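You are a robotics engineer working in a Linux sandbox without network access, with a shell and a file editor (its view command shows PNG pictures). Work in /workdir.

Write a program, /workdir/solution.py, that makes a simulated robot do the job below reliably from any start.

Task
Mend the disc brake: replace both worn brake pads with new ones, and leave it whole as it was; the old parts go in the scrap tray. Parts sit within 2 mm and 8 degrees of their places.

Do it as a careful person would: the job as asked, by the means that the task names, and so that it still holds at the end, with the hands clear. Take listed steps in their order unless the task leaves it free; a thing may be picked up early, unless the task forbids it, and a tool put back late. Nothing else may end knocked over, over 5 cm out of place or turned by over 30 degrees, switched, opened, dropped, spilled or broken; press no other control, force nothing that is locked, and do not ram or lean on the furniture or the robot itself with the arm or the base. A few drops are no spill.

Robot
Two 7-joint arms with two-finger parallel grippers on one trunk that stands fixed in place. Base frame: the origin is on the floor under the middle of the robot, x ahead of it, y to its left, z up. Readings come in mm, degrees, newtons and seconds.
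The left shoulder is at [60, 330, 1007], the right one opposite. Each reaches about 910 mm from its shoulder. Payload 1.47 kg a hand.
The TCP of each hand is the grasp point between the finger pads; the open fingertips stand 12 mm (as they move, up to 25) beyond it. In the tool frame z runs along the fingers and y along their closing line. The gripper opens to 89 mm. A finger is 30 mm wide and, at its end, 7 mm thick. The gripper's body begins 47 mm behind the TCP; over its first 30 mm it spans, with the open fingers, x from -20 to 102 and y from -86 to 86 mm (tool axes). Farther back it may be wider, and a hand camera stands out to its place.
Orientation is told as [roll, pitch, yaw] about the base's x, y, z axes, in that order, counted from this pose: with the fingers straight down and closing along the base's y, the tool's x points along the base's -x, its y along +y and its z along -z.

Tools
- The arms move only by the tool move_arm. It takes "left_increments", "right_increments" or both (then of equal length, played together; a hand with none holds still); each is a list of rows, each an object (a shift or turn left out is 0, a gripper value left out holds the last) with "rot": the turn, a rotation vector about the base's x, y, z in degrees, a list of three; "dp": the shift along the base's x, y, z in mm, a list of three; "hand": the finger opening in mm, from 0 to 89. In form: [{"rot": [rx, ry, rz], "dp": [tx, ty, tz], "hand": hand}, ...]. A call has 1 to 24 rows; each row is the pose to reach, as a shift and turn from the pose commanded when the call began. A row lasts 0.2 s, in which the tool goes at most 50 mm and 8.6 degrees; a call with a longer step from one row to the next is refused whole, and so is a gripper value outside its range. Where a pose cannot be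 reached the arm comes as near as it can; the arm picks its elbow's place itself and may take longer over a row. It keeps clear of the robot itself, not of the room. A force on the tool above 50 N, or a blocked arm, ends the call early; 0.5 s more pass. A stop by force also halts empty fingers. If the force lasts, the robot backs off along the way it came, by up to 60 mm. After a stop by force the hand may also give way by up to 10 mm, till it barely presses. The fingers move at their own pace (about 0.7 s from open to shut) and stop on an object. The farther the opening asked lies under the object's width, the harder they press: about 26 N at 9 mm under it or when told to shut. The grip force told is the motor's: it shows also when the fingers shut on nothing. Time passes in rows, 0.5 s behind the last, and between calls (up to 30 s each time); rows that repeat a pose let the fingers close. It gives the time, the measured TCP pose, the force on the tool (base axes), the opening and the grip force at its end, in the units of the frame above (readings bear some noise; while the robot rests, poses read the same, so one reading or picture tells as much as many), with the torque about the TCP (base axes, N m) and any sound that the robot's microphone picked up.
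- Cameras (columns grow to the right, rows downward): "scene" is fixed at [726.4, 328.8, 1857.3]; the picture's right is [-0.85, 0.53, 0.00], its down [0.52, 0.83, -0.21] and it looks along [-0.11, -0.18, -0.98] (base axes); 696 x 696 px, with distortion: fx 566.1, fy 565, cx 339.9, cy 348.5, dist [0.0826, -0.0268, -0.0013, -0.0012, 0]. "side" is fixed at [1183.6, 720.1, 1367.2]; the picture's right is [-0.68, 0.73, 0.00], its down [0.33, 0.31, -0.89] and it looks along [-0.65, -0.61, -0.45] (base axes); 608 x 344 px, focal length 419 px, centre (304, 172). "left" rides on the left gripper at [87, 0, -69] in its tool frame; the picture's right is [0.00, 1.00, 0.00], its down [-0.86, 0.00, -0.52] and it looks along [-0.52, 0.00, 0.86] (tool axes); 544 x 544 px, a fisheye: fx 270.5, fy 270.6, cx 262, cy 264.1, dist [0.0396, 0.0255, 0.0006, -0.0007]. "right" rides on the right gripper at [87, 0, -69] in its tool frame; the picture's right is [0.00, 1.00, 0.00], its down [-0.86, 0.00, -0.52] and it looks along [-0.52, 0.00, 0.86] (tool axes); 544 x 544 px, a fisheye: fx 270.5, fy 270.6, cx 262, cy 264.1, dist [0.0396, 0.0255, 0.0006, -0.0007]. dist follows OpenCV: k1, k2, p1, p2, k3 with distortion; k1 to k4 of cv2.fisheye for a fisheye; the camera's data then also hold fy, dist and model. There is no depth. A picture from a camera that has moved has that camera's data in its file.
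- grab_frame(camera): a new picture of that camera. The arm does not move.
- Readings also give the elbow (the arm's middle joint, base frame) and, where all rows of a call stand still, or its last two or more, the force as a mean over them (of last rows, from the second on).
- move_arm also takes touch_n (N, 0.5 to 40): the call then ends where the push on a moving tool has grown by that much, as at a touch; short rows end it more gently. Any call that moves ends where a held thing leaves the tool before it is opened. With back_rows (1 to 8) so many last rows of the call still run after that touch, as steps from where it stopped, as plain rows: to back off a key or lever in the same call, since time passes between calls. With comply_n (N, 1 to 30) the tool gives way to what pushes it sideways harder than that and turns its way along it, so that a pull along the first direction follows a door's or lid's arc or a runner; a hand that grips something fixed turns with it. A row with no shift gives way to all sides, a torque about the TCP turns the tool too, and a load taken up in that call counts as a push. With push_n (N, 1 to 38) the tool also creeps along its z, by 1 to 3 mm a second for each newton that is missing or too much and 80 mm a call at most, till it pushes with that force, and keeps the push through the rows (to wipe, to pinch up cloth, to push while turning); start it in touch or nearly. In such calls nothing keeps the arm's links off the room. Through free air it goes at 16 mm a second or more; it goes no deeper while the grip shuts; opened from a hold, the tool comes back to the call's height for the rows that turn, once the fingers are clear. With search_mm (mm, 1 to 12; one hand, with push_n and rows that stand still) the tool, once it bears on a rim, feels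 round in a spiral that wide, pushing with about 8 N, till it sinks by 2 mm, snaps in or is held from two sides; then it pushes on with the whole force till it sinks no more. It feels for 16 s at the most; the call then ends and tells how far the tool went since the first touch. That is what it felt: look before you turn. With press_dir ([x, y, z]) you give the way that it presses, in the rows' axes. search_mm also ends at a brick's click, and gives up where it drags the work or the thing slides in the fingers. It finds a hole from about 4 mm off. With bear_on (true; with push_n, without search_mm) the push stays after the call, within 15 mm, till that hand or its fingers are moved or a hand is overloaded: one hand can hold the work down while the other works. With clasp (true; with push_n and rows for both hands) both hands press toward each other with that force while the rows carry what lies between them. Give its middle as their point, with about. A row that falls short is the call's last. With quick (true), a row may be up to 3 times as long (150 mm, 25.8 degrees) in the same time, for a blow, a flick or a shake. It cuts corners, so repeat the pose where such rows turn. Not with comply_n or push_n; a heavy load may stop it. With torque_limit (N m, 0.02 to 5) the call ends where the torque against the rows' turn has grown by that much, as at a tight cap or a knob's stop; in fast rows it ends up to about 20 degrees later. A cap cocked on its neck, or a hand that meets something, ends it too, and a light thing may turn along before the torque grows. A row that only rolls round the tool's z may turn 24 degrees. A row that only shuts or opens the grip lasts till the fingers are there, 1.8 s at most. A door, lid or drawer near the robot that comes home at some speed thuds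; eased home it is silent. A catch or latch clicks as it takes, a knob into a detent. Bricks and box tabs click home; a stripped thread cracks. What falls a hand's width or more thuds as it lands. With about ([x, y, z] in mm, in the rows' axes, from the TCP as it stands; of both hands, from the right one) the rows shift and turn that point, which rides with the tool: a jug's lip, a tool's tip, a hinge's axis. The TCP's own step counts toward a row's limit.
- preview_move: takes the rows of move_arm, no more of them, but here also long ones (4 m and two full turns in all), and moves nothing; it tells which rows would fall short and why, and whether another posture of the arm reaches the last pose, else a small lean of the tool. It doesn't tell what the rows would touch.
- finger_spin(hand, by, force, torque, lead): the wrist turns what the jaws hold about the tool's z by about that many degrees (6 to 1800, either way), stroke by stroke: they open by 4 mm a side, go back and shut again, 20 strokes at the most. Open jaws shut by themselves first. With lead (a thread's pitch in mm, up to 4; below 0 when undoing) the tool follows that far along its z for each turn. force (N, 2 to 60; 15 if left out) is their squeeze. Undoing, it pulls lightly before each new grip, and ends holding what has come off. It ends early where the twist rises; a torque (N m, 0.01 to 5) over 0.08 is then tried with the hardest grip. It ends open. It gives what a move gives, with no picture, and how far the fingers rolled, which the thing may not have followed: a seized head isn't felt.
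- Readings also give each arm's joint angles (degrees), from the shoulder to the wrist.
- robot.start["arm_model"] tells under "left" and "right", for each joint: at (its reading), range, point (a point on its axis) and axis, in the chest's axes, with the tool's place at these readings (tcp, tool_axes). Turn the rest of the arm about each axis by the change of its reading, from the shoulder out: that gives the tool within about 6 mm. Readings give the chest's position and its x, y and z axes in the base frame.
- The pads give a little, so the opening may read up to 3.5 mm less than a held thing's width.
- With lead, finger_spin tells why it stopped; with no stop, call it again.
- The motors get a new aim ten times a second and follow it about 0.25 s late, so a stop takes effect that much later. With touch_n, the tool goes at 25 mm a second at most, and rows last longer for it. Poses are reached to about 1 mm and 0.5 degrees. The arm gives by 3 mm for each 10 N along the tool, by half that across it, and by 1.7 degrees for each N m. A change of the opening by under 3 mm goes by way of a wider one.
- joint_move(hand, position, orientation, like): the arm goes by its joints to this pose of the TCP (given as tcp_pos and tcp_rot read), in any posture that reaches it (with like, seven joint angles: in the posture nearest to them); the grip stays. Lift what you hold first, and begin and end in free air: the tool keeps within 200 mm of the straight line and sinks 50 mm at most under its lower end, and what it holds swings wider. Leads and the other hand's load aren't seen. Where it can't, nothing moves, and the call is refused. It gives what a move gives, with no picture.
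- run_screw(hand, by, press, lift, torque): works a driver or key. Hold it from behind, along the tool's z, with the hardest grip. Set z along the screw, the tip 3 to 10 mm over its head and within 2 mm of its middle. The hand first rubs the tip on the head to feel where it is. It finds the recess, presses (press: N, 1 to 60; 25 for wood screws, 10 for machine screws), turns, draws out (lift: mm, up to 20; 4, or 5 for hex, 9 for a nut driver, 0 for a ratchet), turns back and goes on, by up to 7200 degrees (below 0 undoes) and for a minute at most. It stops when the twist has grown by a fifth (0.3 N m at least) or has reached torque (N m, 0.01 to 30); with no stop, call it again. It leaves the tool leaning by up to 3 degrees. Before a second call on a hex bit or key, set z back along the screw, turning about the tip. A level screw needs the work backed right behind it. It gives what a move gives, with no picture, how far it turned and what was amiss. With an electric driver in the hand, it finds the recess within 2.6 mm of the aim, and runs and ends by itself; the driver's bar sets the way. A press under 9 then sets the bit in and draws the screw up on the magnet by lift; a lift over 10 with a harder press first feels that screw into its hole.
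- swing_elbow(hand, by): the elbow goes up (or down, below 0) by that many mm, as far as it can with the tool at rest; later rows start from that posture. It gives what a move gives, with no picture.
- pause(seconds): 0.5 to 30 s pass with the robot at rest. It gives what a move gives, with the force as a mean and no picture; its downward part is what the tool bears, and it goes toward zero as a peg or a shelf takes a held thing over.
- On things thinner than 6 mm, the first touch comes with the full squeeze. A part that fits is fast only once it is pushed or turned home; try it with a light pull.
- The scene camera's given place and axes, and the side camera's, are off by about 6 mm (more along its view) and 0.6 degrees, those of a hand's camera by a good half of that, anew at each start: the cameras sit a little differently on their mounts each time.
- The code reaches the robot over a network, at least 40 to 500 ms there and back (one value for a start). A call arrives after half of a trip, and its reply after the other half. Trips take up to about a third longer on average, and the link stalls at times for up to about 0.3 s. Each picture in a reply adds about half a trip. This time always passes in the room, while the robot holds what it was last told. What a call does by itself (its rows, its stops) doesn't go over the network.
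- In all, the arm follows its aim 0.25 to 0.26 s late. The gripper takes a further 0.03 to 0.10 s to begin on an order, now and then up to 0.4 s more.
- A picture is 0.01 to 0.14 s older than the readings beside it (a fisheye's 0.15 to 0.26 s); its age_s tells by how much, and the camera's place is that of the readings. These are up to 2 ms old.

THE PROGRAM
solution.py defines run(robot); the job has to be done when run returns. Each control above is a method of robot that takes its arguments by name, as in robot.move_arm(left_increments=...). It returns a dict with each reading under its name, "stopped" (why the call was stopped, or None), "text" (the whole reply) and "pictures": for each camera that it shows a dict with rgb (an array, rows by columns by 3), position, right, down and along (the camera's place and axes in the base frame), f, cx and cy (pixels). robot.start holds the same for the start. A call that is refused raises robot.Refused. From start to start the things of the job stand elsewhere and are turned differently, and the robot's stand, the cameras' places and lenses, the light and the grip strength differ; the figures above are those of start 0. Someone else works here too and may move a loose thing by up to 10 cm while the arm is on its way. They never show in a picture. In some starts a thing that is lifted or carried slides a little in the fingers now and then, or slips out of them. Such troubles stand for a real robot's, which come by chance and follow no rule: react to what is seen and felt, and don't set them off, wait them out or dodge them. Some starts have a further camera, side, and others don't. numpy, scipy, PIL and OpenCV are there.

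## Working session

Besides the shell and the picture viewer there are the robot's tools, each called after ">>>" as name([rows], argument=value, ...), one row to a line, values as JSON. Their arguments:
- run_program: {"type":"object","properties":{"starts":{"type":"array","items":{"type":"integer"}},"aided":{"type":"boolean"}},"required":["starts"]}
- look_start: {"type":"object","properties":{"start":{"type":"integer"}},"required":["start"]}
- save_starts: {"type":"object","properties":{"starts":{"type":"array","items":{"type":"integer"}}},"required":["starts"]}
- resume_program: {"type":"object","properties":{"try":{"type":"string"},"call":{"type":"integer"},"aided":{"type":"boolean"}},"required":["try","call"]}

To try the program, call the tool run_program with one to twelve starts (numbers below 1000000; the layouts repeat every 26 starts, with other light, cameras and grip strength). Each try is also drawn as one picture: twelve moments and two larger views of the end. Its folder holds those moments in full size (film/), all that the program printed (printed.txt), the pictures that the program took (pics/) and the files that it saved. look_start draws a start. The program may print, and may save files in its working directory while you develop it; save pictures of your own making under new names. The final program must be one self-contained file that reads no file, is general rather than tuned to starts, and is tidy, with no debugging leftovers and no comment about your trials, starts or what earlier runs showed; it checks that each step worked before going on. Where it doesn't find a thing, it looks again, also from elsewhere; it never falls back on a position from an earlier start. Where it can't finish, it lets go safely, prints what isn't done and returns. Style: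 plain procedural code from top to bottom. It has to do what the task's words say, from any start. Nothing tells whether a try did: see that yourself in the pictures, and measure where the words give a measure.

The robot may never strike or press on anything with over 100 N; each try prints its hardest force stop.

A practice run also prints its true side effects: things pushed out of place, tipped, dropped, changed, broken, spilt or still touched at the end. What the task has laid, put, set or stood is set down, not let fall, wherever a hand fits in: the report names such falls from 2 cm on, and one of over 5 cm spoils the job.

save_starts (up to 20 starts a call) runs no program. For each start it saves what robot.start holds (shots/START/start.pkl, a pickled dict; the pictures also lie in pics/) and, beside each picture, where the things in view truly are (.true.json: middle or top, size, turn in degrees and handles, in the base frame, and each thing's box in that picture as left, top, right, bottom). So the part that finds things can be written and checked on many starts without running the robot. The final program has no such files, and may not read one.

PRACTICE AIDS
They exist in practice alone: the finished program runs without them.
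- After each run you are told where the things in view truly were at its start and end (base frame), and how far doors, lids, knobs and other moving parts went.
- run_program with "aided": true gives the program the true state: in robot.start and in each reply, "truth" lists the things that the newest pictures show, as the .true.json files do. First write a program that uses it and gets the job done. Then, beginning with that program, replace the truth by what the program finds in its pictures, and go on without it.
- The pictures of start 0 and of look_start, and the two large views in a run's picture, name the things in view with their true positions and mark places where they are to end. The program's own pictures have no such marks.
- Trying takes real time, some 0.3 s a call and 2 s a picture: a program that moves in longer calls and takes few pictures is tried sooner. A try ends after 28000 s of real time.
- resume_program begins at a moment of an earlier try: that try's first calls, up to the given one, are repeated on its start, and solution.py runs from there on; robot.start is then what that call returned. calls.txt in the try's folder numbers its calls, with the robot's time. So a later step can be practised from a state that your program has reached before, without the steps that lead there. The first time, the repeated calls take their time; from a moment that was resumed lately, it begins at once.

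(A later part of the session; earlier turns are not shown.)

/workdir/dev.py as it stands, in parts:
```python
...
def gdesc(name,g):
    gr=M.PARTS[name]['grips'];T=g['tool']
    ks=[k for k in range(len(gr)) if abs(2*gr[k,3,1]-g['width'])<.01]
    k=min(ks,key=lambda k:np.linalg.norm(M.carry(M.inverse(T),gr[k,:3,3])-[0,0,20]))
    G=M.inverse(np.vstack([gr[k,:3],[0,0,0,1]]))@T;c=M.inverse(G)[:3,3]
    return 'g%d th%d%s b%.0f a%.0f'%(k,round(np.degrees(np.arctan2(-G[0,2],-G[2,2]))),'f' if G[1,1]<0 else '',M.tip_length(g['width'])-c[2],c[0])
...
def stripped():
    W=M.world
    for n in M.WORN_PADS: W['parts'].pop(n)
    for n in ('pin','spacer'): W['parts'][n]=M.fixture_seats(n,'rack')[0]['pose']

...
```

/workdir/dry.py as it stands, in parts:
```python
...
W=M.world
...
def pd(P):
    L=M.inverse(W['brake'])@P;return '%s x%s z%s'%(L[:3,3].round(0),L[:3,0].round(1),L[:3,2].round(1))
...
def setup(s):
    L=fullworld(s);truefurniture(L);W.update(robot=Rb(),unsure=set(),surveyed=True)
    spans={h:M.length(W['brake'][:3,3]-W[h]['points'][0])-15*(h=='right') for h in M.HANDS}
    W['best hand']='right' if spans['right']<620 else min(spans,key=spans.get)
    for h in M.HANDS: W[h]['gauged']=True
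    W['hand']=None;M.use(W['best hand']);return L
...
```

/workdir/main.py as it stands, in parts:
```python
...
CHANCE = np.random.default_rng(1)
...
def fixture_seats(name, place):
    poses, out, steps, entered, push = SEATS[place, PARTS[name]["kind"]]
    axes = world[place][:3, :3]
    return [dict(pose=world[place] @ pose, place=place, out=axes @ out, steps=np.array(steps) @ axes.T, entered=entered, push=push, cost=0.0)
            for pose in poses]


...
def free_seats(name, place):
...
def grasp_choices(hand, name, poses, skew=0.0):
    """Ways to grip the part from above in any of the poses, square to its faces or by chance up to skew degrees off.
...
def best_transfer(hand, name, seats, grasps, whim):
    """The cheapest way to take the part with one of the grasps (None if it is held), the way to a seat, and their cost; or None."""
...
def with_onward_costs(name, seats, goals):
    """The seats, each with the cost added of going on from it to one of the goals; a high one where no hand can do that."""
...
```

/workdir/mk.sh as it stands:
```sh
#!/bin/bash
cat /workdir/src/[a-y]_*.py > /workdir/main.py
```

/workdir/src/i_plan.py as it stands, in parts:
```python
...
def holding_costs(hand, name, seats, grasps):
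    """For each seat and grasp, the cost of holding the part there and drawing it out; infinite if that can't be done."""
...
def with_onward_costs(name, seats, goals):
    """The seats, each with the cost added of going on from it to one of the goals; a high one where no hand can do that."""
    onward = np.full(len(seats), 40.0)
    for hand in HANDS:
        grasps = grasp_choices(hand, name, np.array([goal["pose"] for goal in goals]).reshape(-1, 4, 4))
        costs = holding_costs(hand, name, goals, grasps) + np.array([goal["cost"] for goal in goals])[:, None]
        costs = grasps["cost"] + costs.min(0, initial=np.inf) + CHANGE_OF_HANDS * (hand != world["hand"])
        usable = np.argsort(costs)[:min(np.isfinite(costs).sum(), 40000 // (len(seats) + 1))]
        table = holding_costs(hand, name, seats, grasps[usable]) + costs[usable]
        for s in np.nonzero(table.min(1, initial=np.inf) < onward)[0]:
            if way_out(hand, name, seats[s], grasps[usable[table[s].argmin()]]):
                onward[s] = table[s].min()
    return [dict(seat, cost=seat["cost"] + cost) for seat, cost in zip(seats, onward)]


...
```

```bash
cd /workdir; for s in 0 4 1 5 11 24; do cat o2/a.txt o2/b.txt | awk -v s=$s '/^==/{p=($2==s);n=0} p&&n++<22' | grep -v -E "worn|spacer" ; done
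```

```text
== 0 right n 19 84s
  pin -> rack right g0 th0f b3 a10 [-133. -125.   22.] x[ 1. -0.  0.] z[0. 0. 1.] cpu0
  first new pad -> bench right g1 th90f b4 a-4 [ 115. -120.    4.] x[-0.1 -0.   1. ] z[-1.  -0.1 -0.1] cpu6
  first new pad -> bench right g1 th90f b4 a0 [ 118. -158.    4.] x[-0.1  0.   1. ] z[-1.   0.2 -0.1] cpu8
  first new pad -> bench right g1 th90f b4 a0 [ 116. -126.    4.] x[-0.1  0.   1. ] z[-1.   0.2 -0.1] cpu8
  first new pad -> bench right g1 th90f b4 a0 [ 119. -163.    4.] x[-0.1  0.   1. ] z[-1.   0.  -0.1] cpu8
  first new pad -> bench right g1 th90f b4 a0 [ 118. -159.    4.] x[-0.1  0.   1. ] z[-1.   0.1 -0.1] cpu8
  first new pad -> bench right g1 th90f b4 a0 [ 109. -163.    4.] x[-0.1  0.   1. ] z[-0.8  0.5 -0.1] cpu8
  first new pad -> bench right g1 th90f b4 a0 [ 115. -116.    4.] x[-0.1 -0.   1. ] z[-1.  -0.2 -0.1] cpu9
  first new pad -> bench right g1 th90 b4 a0 [ 102. -115.    4.] x[-0.1 -0.1  1. ] z[-0.6 -0.8 -0.1] cpu9
  first new pad -> rack right g0 th30f b4 a-10 [ -83. -125.    8.] x[ 1. -0.  0.] z[0. 0. 1.] cpu0
  first new pad -> brake right g0 th0f b8 a0 [ 4. -0. 70.] x[1. 0. 0.] z[0. 0. 1.] cpu2
  second new pad -> bench right g6 th105 b1 a-4 [  86. -173.    4.] x[-0.   0.1  1. ] z[-0.   1.  -0.1] cpu5
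  second new pad -> rack right g0 th45f b4 a-10 [ -40. -125.    8.] x[-1.  0.  0.] z[0. 0. 1.] cpu1
  second new pad -> brake right g0 th0 b8 a7 [-4.  0. 70.] x[-1.  0.  0.] z[0. 0. 1.] cpu1
  pin -> brake right g0 th0f b3 a10 [-18.   0.  95.] x[1. 0. 0.] z[0. 0. 1.] cpu0
== 4 right n 20 57s
  second new pad -> bench right g0 th-90f b4 a-7 [-135.    7.    2.] x[-0.2 -0.2 -1. ] z[-0.6 -0.7  0.3] cpu5
  second new pad -> rack right g5 th-30 b-3 a1 [ -39. -125.    8.] x[1. 0. 0.] z[0. 0. 1.] cpu0
  pin -> rack right g0 th0 b3 a-10 [-133. -125.   22.] x[1. 0. 0.] z[0. 0. 1.] cpu0
  first new pad -> bench right g0 th105f b2 a7 [-113.  -16.    4.] x[0.1 0.  1. ] z[ 0.9  0.5 -0.1] cpu4
  first new pad -> bench right g0 th90f b4 a-7 [-110.  -11.    4.] x[0.1 0.  1. ] z[ 0.9  0.4 -0.1] cpu4
  first new pad -> bench right g0 th90f b4 a-7 [-111.  -29.    4.] x[0.1 0.1 1. ] z[ 0.7  0.7 -0.1] cpu4
  first new pad -> bench right g1 th90 b4 a-3 [-158.   34.    4.] x[ 0.1 -0.1  1. ] z[ 0.7 -0.7 -0.1] cpu5
  first new pad -> bench right g1 th90 b4 a0 [-164.   33.    4.] x[ 0.1 -0.1  1. ] z[ 0.7 -0.7 -0.1] cpu5
  first new pad -> bench right g1 th90 b4 a0 [-163.   37.    4.] x[ 0.1 -0.   1. ] z[ 0.8 -0.5 -0.1] cpu5
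  first new pad -> bench right g1 th90 b4 a0 [153.  68.   4.] x[0.  0.1 1. ] z[ 0.1  1.  -0.1] cpu5
  first new pad -> bench right g1 th90 b4 a0 [143.  64.   4.] x[0.  0.1 1. ] z[ 0.3  1.  -0.1] cpu5
  first new pad -> bench right g1 th90 b4 a0 [124.  89.   4.] x[0.1 0.  1. ] z[ 1.   0.1 -0.1] cpu5
  first new pad -> rack right g0 th45f b4 a-10 [ -84. -125.    8.] x[-1. -0.  0.] z[0. 0. 1.] cpu0
  first new pad -> brake right g0 th0f b8 a0 [-4.  0. 70.] x[-1.  0.  0.] z[0. 0. 1.] cpu1
  second new pad -> brake right g0 th0 b8 a7 [ 4.  0. 70.] x[ 1. -0.  0.] z[0. 0. 1.] cpu1
  pin -> brake right g0 th0 b3 a-10 [-18.   0.  95.] x[ 1. -0.  0.] z[0. 0. 1.] cpu0
== 1 right n 21 87s
  second new pad -> bench right g0 th105f b2 a7 [-141.   19.    4.] x[-0.  -0.1  1. ] z[-0.4 -0.9 -0.1] cpu8
  second new pad -> rack left g0 th45f b4 a-10 [ -40. -125.    8.] x[-1.  0.  0.] z[0. 0. 1.] cpu0
  pin -> rack left g0 th0f b3 a10 [-133. -125.   22.] x[ 1. -0.  0.] z[0. 0. 1.] cpu0
  first new pad -> bench left g2 th90f b4 a-3 [ 110. -158.    4.] x[-0.1  0.   1. ] z[-0.9  0.4 -0.1] cpu4
  first new pad -> bench left g1 th90 b4 a0 [ 111. -159.    4.] x[-0.1 -0.   1. ] z[-1.  -0.  -0.1] cpu7
  first new pad -> bench left g1 th90 b4 a0 [145. -28.   4.] x[-0.1 -0.   1. ] z[-1.  -0.3 -0.1] cpu7
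  first new pad -> bench left g1 th90 b4 a0 [ 103. -120.    4.] x[-0.1 -0.   1. ] z[-0.8 -0.6 -0.1] cpu7
  first new pad -> bench left g1 th90 b4 a0 [ 109. -150.    4.] x[-0.1 -0.   1. ] z[-0.9 -0.4 -0.1] cpu7
  first new pad -> bench left g1 th90 b4 a0 [ 108. -155.    4.] x[-0.1 -0.   1. ] z[-1.  -0.1 -0.1] cpu7
  first new pad -> bench left g1 th90 b4 a0 [ 106. -146.    4.] x[-0.1 -0.   1. ] z[-1.  -0.3 -0.1] cpu7
  first new pad -> bench left g1 th90 b4 a0 [ 103. -150.    4.] x[-0.1 -0.   1. ] z[-0.9 -0.3 -0.1] cpu7
  first new pad -> bench left g1 th90 b4 a0 [ 109. -143.    4.] x[-0.1 -0.   1. ] z[-0.9 -0.4 -0.1] cpu7
  first new pad -> bench left g1 th90 b4 a0 [  93. -108.    4.] x[-0.  -0.1  1. ] z[-0.5 -0.8 -0.1] cpu6
  first new pad -> rack left g0 th30f b4 a-10 [ -84. -125.    8.] x[-1.  0.  0.] z[0. 0. 1.] cpu0
  first new pad -> brake left g0 th0f b8 a0 [ 4.  0. 70.] x[1. 0. 0.] z[0. 0. 1.] cpu2
  second new pad -> brake left g0 th0 b8 a7 [-4.  0. 70.] x[-1.  0.  0.] z[0. 0. 1.] cpu1
  pin -> brake left g0 th0f b3 a10 [-17.   0.  95.] x[1. 0. 0.] z[0. 0. 1.] cpu0
== 5 right n 31 156s
  second new pad -> bench right g2 th75 b-0 a-3 [101. -44.   4.] x[0.1 0.  1. ] z[ 0.8  0.6 -0.1] cpu5
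  second new pad -> bench right g2 th75 b-0 a-3 [ 97. -39.   4.] x[0.1 0.  1. ] z[ 0.9  0.5 -0.1] cpu5
  second new pad -> bench right g2 th75 b-0 a-3 [ 95. -46.   4.] x[0.1 0.  1. ] z[ 0.9  0.5 -0.1] cpu5
  second new pad -> bench right g2 th75 b-0 a-3 [ 95. -50.   4.] x[0.1 0.  1. ] z[ 0.9  0.5 -0.1] cpu5
  second new pad -> bench right g2 th75 b-0 a-3 [102. -41.   4.] x[0.1 0.1 1. ] z[ 0.8  0.6 -0.1] cpu5
  second new pad -> bench right g2 th75 b-0 a-3 [111. -48.   4.] x[0.  0.1 1. ] z[ 0.5  0.8 -0.1] cpu5
  second new pad -> bench right g2 th75f b-0 a3 [126. -61.   4.] x[-0.   0.1  1. ] z[-0.1  1.  -0.1] cpu5
  second new pad -> bench right g2 th75f b-0 a3 [125. -57.   4.] x[-0.   0.1  1. ] z[-0.1  1.  -0.1] cpu5
  second new pad -> bench right g2 th75f b-0 a3 [115. -61.   4.] x[0.  0.1 1. ] z[ 0.2  1.  -0.1] cpu5
  second new pad -> bench right g2 th75f b-0 a3 [127. -59.   4.] x[-0.   0.1  1. ] z[-0.2  1.  -0.1] cpu5
  second new pad -> bench right g2 th75f b-0 a3 [125. -55.   4.] x[-0.   0.1  1. ] z[-0.4  0.9 -0.1] cpu5
  second new pad -> bench right g1 th90f b2 a0 [162.  17.   4.] x[-0.1  0.1  1. ] z[-0.8  0.6 -0.1] cpu6
  second new pad -> bench right g1 th90f b4 a0 [160.   7.   4.] x[-0.1  0.1  1. ] z[-0.6  0.8 -0.1] cpu7
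  second new pad -> bench right g1 th90 b4 a0 [160.   6.   4.] x[-0.1  0.1  1. ] z[-0.7  0.8 -0.1] cpu7
  second new pad -> bench right g1 th90 b4 a0 [158.   2.   4.] x[-0.1  0.1  1. ] z[-0.7  0.8 -0.1] cpu7
  second new pad -> bench right g1 th90f b4 a0 [112.  11.   4.] x[-0.1  0.1  1. ] z[-0.8  0.6 -0.1] cpu6
  Setback: the second new pad could not be brought to the rack
  pin -> rack left g0 th0 b3 a-10 [-133. -125.   22.] x[ 1. -0.  0.] z[0. 0. 1.] cpu0
== 11 right n 15 38s
  second new pad -> bench right g3 th120 b-3 a-1 [150.  39.   4.] x[ 0.  -0.1  1. ] z[ 0.  -1.  -0.1] cpu6
  second new pad -> bench right g0 th105f b2 a7 [138.  39.   4.] x[ 0.  -0.1  1. ] z[ 0.4 -0.9 -0.1] cpu6
  second new pad -> bench right g0 th105f b2 a7 [124.  22.   4.] x[-0.  -0.1  1. ] z[-0.2 -1.  -0.1] cpu5
  second new pad -> rack left g0 th45f b4 a-10 [ -40. -125.    8.] x[-1.  0.  0.] z[0. 0. 1.] cpu0
  pin -> rack right g0 th0 b3 a-10 [-133. -125.   22.] x[ 1. -0.  0.] z[0. 0. 1.] cpu0
  first new pad -> bench right g0 th120f b4 a10 [  62. -162.    4.] x[0.1 0.  1. ] z[ 1.   0.1 -0.1] cpu5
  first new pad -> bench right g0 th120f b2 a10 [134.  21.   4.] x[-0.  -0.1  1. ] z[-0.3 -0.9 -0.1] cpu3
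  first new pad -> rack left g0 th45f b4 a-10 [ -84. -125.    8.] x[-1.  0.  0.] z[0. 0. 1.] cpu0
  first new pad -> brake left g0 th30f b8 a-0 [-4.  0. 70.] x[-1.  0.  0.] z[0. 0. 1.] cpu1
  second new pad -> brake left g0 th-30 b13 a10 [ 4.  0. 70.] x[ 1. -0.  0.] z[0. 0. 1.] cpu1
  pin -> brake right g0 th0 b3 a-10 [-18.   0.  95.] x[ 1. -0.  0.] z[0. 0. 1.] cpu0
== 24 right n 15 44s
  pin -> rack right g0 th0f b3 a10 [-133. -125.   22.] x[ 1. -0.  0.] z[0. 0. 1.] cpu0
  first new pad -> bench right g0 th75f b1 a0 [  93. -137.    4.] x[ 0.  -0.1  1. ] z[ 0.1 -1.  -0.1] cpu6
  first new pad -> rack right g0 th45f b4 a-10 [ -84. -125.    8.] x[-1.  0.  0.] z[0. 0. 1.] cpu0
  first new pad -> brake right g5 th0 b0 a5 [-4. -0. 70.] x[-1.  0.  0.] z[0. 0. 1.] cpu1
  second new pad -> bench right g3 th105 b-2 a-0 [ 102. -140.    4.] x[-0.1 -0.1  1. ] z[-0.7 -0.7 -0.1] cpu6
  second new pad -> bench right g1 th90f b4 a0 [ 105. -173.    4.] x[-0.1  0.1  1. ] z[-0.8  0.6 -0.1] cpu7
  second new pad -> bench right g1 th90f b4 a0 [ 102. -165.    4.] x[-0.1  0.1  1. ] z[-0.8  0.6 -0.1] cpu7
  second new pad -> bench right g1 th90f b4 a-4 [  99. -133.    4.] x[-0.  -0.1  1. ] z[-0.1 -1.  -0.1] cpu7
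  second new pad -> rack right g0 th45f b4 a-10 [ -84. -125.    8.] x[-1.  0.  0.] z[0. 0. 1.] cpu0
  second new pad -> brake right g0 th0f b13 a-7 [ 4.  0. 70.] x[1. 0. 0.] z[0. 0. 1.] cpu1
  pin -> brake right g0 th0f b3 a10 [-18.   0.  95.] x[1. 0. 0.] z[0. 0. 1.] cpu0
```

```bash
cd /workdir; cat > t50.py <<'E'
from dry import *
for s in (0,1,5,4):
    setup(s);name='first new pad' if s!=5 else 'second new pad'
    if s!=5: stripped()
    if s in(1,4): W['parts']['second new pad']=M.fixture_seats(name,'rack')[3]['pose']
    seats=[x for x in M.free_seats(name,'bench') if x['pose'][2,0]>0];goals=M.free_seats(name,'rack')
    print(s,len(seats),len(goals))
    t=time.time();on=M.with_onward_costs(name,seats,goals);c=np.array([x['cost'] for x in on]);print((c<40).sum(),time.time()-t)
    keep=W['parts'][name]
    for k in np.argsort(c)[:10]:
        if c[k]>=40: break
        W['parts'][name]=on[k]['pose']
        rs=[M.best_transfer(h,name,goals,M.grasp_choices(h,name,on[k]['pose'][None]),0) for h in M.HANDS]
        print('  ',pd(on[k]['pose']),c[k].round(1),[r and (gdesc(name,r[1]['grasp']),round(r[2],1)) for r in rs])
    W['parts'][name]=keep
    for h in M.HANDS:
        r=M.best_transfer(h,name,on,M.grasp_choices(h,name,keep[None]),0)
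        print(h,r and (pd(r[1]['seat']['pose']),r[1]['seat']['cost'],r[2]))
E
python3 t50.py
```

```text
0 60 4
4 3.6243011951446533
   [162.  20.   4.] x[-0.  -0.1  1. ] z[-0.5 -0.8 -0.1] 12.0 [None, ('g0 th45f b4 a-10', np.float64(10.2))]
   [162.  80.   4.] x[-0.  -0.1  1. ] z[-0.5 -0.8 -0.1] 12.0 [('g0 th45f b4 a-10', np.float64(13.2)), ('g0 th45f b4 a-10', np.float64(10.2))]
   [  91. -127.    4.] x[-0.  -0.1  1. ] z[-0.  -1.  -0.1] 12.1 [None, ('g0 th45f b4 a-10', np.float64(10.3))]
   [ 102. -130.    4.] x[-0.  -0.1  1. ] z[-0.5 -0.8 -0.1] 12.1 [None, ('g0 th45f b4 a-10', np.float64(10.3))]
left ('[142. -59.   4.] x[-0.1  0.   1. ] z[-1.   0.  -0.1]', np.float64(40.0), np.float64(48.84142493603663))
right ('[ 102. -130.    4.] x[-0.  -0.1  1. ] z[-0.5 -0.8 -0.1]', np.float64(12.070385193236444), np.float64(17.806782352273274))
1 72 2
6 2.005519390106201
   [158.  43.   4.] x[-0.  -0.1  1. ] z[-0.5 -0.8 -0.1] 15.3 [('g0 th45f b4 a-10', np.float64(13.6)), None]
   [  98. -136.    4.] x[-0.  -0.1  1. ] z[-0.5 -0.8 -0.1] 15.4 [('g0 th45f b4 a-10', np.float64(13.6)), None]
   [  86. -176.    4.] x[0.  0.1 1. ] z[ 0.   1.  -0.1] 15.5 [('g0 th45f b4 a-10', np.float64(13.7)), None]
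   [-82.  14.   4.] x[-0.  -0.1  1. ] z[-0.5 -0.8 -0.1] 15.5 [('g0 th45f b4 a-10', np.float64(13.8)), None]
   [-74.   6.   4.] x[-0.1 -0.   1. ] z[-0.9 -0.5 -0.1] 16.1 [('g0 th45f b4 a-10', np.float64(14.4)), None]
   [-152.   17.    4.] x[-0.  -0.1  1. ] z[-0.  -1.  -0.1] 17.0 [('g0 th45f b4 a-10', np.float64(15.2)), None]
left ('[-82.  14.   4.] x[-0.  -0.1  1. ] z[-0.5 -0.8 -0.1]', np.float64(15.529924070110674), np.float64(24.95967246479399))
right ('[  98. -136.    4.] x[-0.  -0.1  1. ] z[-0.5 -0.8 -0.1]', np.float64(15.375548306208087), np.float64(21.353988688224135))
5 72 4
7 4.762685775756836
   [  98. -109.    4.] x[-0.  -0.1  1. ] z[-0.5 -0.9 -0.1] 14.2 [('g0 th60 b4 a10', np.float64(16.4)), ('g0 th30f b4 a-10', np.float64(14.2))]
   [  87. -107.    4.] x[ 0.  -0.1  1. ] z[ 0.1 -1.  -0.1] 14.8 [('g0 th45f b4 a-10', np.float64(13.0)), None]
   [ 110. -127.    4.] x[-0.1 -0.   1. ] z[-1.  -0.1 -0.1] 14.8 [('g0 th45f b4 a-10', np.float64(13.0)), None]
   [158.  41.   4.] x[-0.  -0.1  1. ] z[-0.5 -0.9 -0.1] 14.8 [('g0 th45f b4 a-10', np.float64(13.0)), ('g0 th30f b4 a-10', np.float64(14.9))]
   [128. -19.   4.] x[-0.  -0.1  1. ] z[-0.5 -0.9 -0.1] 14.9 [('g0 th45f b4 a-10', np.float64(13.0)), None]
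   [ 106. -117.    4.] x[-0.1 -0.   1. ] z[-0.8 -0.5 -0.1] 14.9 [('g0 th45f b4 a-10', np.float64(13.1)), None]
   [158. 101.   4.] x[-0.  -0.1  1. ] z[-0.5 -0.9 -0.1] 15.1 [('g0 th45f b4 a-10', np.float64(13.3)), None]
left ('[ 110. -127.    4.] x[-0.1 -0.   1. ] z[-1.  -0.1 -0.1]', np.float64(14.825967570150542), np.float64(26.60860040139216))
right ('[158. 101.   4.] x[-0.  -0.1  1. ] z[-0.5 -0.9 -0.1]', np.float64(15.10817037605241), np.float64(23.201331998125365))
4 72 2
17 2.9297521114349365
   [-149.  104.    4.] x[ 0.  -0.1  1. ] z[ 0.3 -1.  -0.1] 11.9 [None, ('g0 th45f b4 a-10', np.float64(10.1))]
   [-138.   44.    4.] x[-0.  -0.1  1. ] z[-0.2 -1.  -0.1] 11.9 [None, ('g0 th45f b4 a-10', np.float64(10.1))]
   [-149.   44.    4.] x[ 0.  -0.1  1. ] z[ 0.3 -1.  -0.1] 11.9 [None, ('g0 th45f b4 a-10', np.float64(10.1))]
   [-138.  104.    4.] x[-0.  -0.1  1. ] z[-0.2 -1.  -0.1] 11.9 [None, ('g0 th45f b4 a-10', np.float64(10.1))]
   [-129.   39.    4.] x[-0.1 -0.1  1. ] z[-0.7 -0.7 -0.1] 12.0 [None, ('g0 th45f b4 a-10', np.float64(10.1))]
   [136.  78.   4.] x[0.1 0.  1. ] z[ 1.   0.3 -0.1] 12.0 [None, ('g0 th45f b4 a-10', np.float64(10.2))]
   [136.  18.   4.] x[0.1 0.  1. ] z[ 1.   0.3 -0.1] 12.0 [None, ('g0 th45f b4 a-10', np.float64(10.2))]
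   [ 82. -22.   4.] x[0.1 0.1 1. ] z[ 0.7  0.7 -0.1] 12.1 [None, ('g0 th45f b4 a-10', np.float64(10.3))]
   [142. -52.   4.] x[0.1 0.1 1. ] z[ 0.7  0.7 -0.1] 12.2 [None, ('g0 th45f b4 a-10', np.float64(10.4))]
   [136. -42.   4.] x[0.1 0.  1. ] z[ 1.   0.3 -0.1] 12.2 [None, ('g0 th45f b4 a-10', np.float64(10.3))]
left None
right ('[136.  78.   4.] x[0.1 0.  1. ] z[ 1.   0.3 -0.1]', np.float64(11.963634910233512), np.float64(18.66472483333373))
```

```bash
cd /workdir; python3 - <<'E'
def sub(f,a,b,n=1):
    s=open('src/'+f).read(); assert s.count(a)>=1,(f,a); open('src/'+f,'w').write(s.replace(a,b) if n==0 else s.replace(a,b,n))
sub('i_plan.py','''    onward = np.full(len(seats), 40.0)
''','''    onward, goals = np.full(len(seats), 40.0), CHANCE.permutation(goals)[:20]
''')
sub('i_plan.py','''        usable = np.argsort(costs)[:min(np.isfinite(costs).sum(), 40000 // (len(seats) + 1))]
        table = holding_costs(hand, name, seats, grasps[usable]) + costs[usable]
''','''        usable = CHANCE.permutation(np.nonzero(np.isfinite(costs))[0])[:2500]
        table = holding_costs(hand, name, seats, grasps[usable]) + costs[usable]
''')
E
export OMP_NUM_THREADS=1; ./mk.sh; (timeout 570 python3 dry.py 0 2 4 6 8 10 12 14 16 18 20 22 24 > o2/a.txt 2>&1 &) ; timeout 570 python3 dry.py 1 3 5 7 9 11 13 15 17 19 21 23 25 > o2/b.txt 2>&1; sleep 20; grep -hE "^==|LOOP|Not done|Error|DRAG|Setback" o2/a.txt o2/b.txt
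```

```text
== 0 right n 12 32s
== 2 right n 11 22s
== 4 right n 12 21s
== 6 right n 11 20s
== 8 right n 11 17s
== 10 right n 11 21s
== 12 right n 11 22s
== 14 right n 13 46s
  second new pad -> bench right DRAG [-105.  -55.    8.] x[ 0.3  0.1 -0.9] z[0.9 0.4 0.3] cpu10
== 16 right n 12 28s
== 18 left n 10 12s
== 20 right n 11 23s
== 22 right n 12 28s
== 24 right n 12 32s
== 1 right n 12 32s
== 3 left n 12 35s
== 5 right n 12 25s
== 7 right n 12 32s
== 9 right n 10 12s
== 11 right n 12 32s
== 13 right n 12 38s
== 15 right n 12 33s
== 17 right n 12 39s
== 19 right n 11 24s
== 21 right n 12 31s
== 23 left n 10 12s
== 25 right n 10 11s
```

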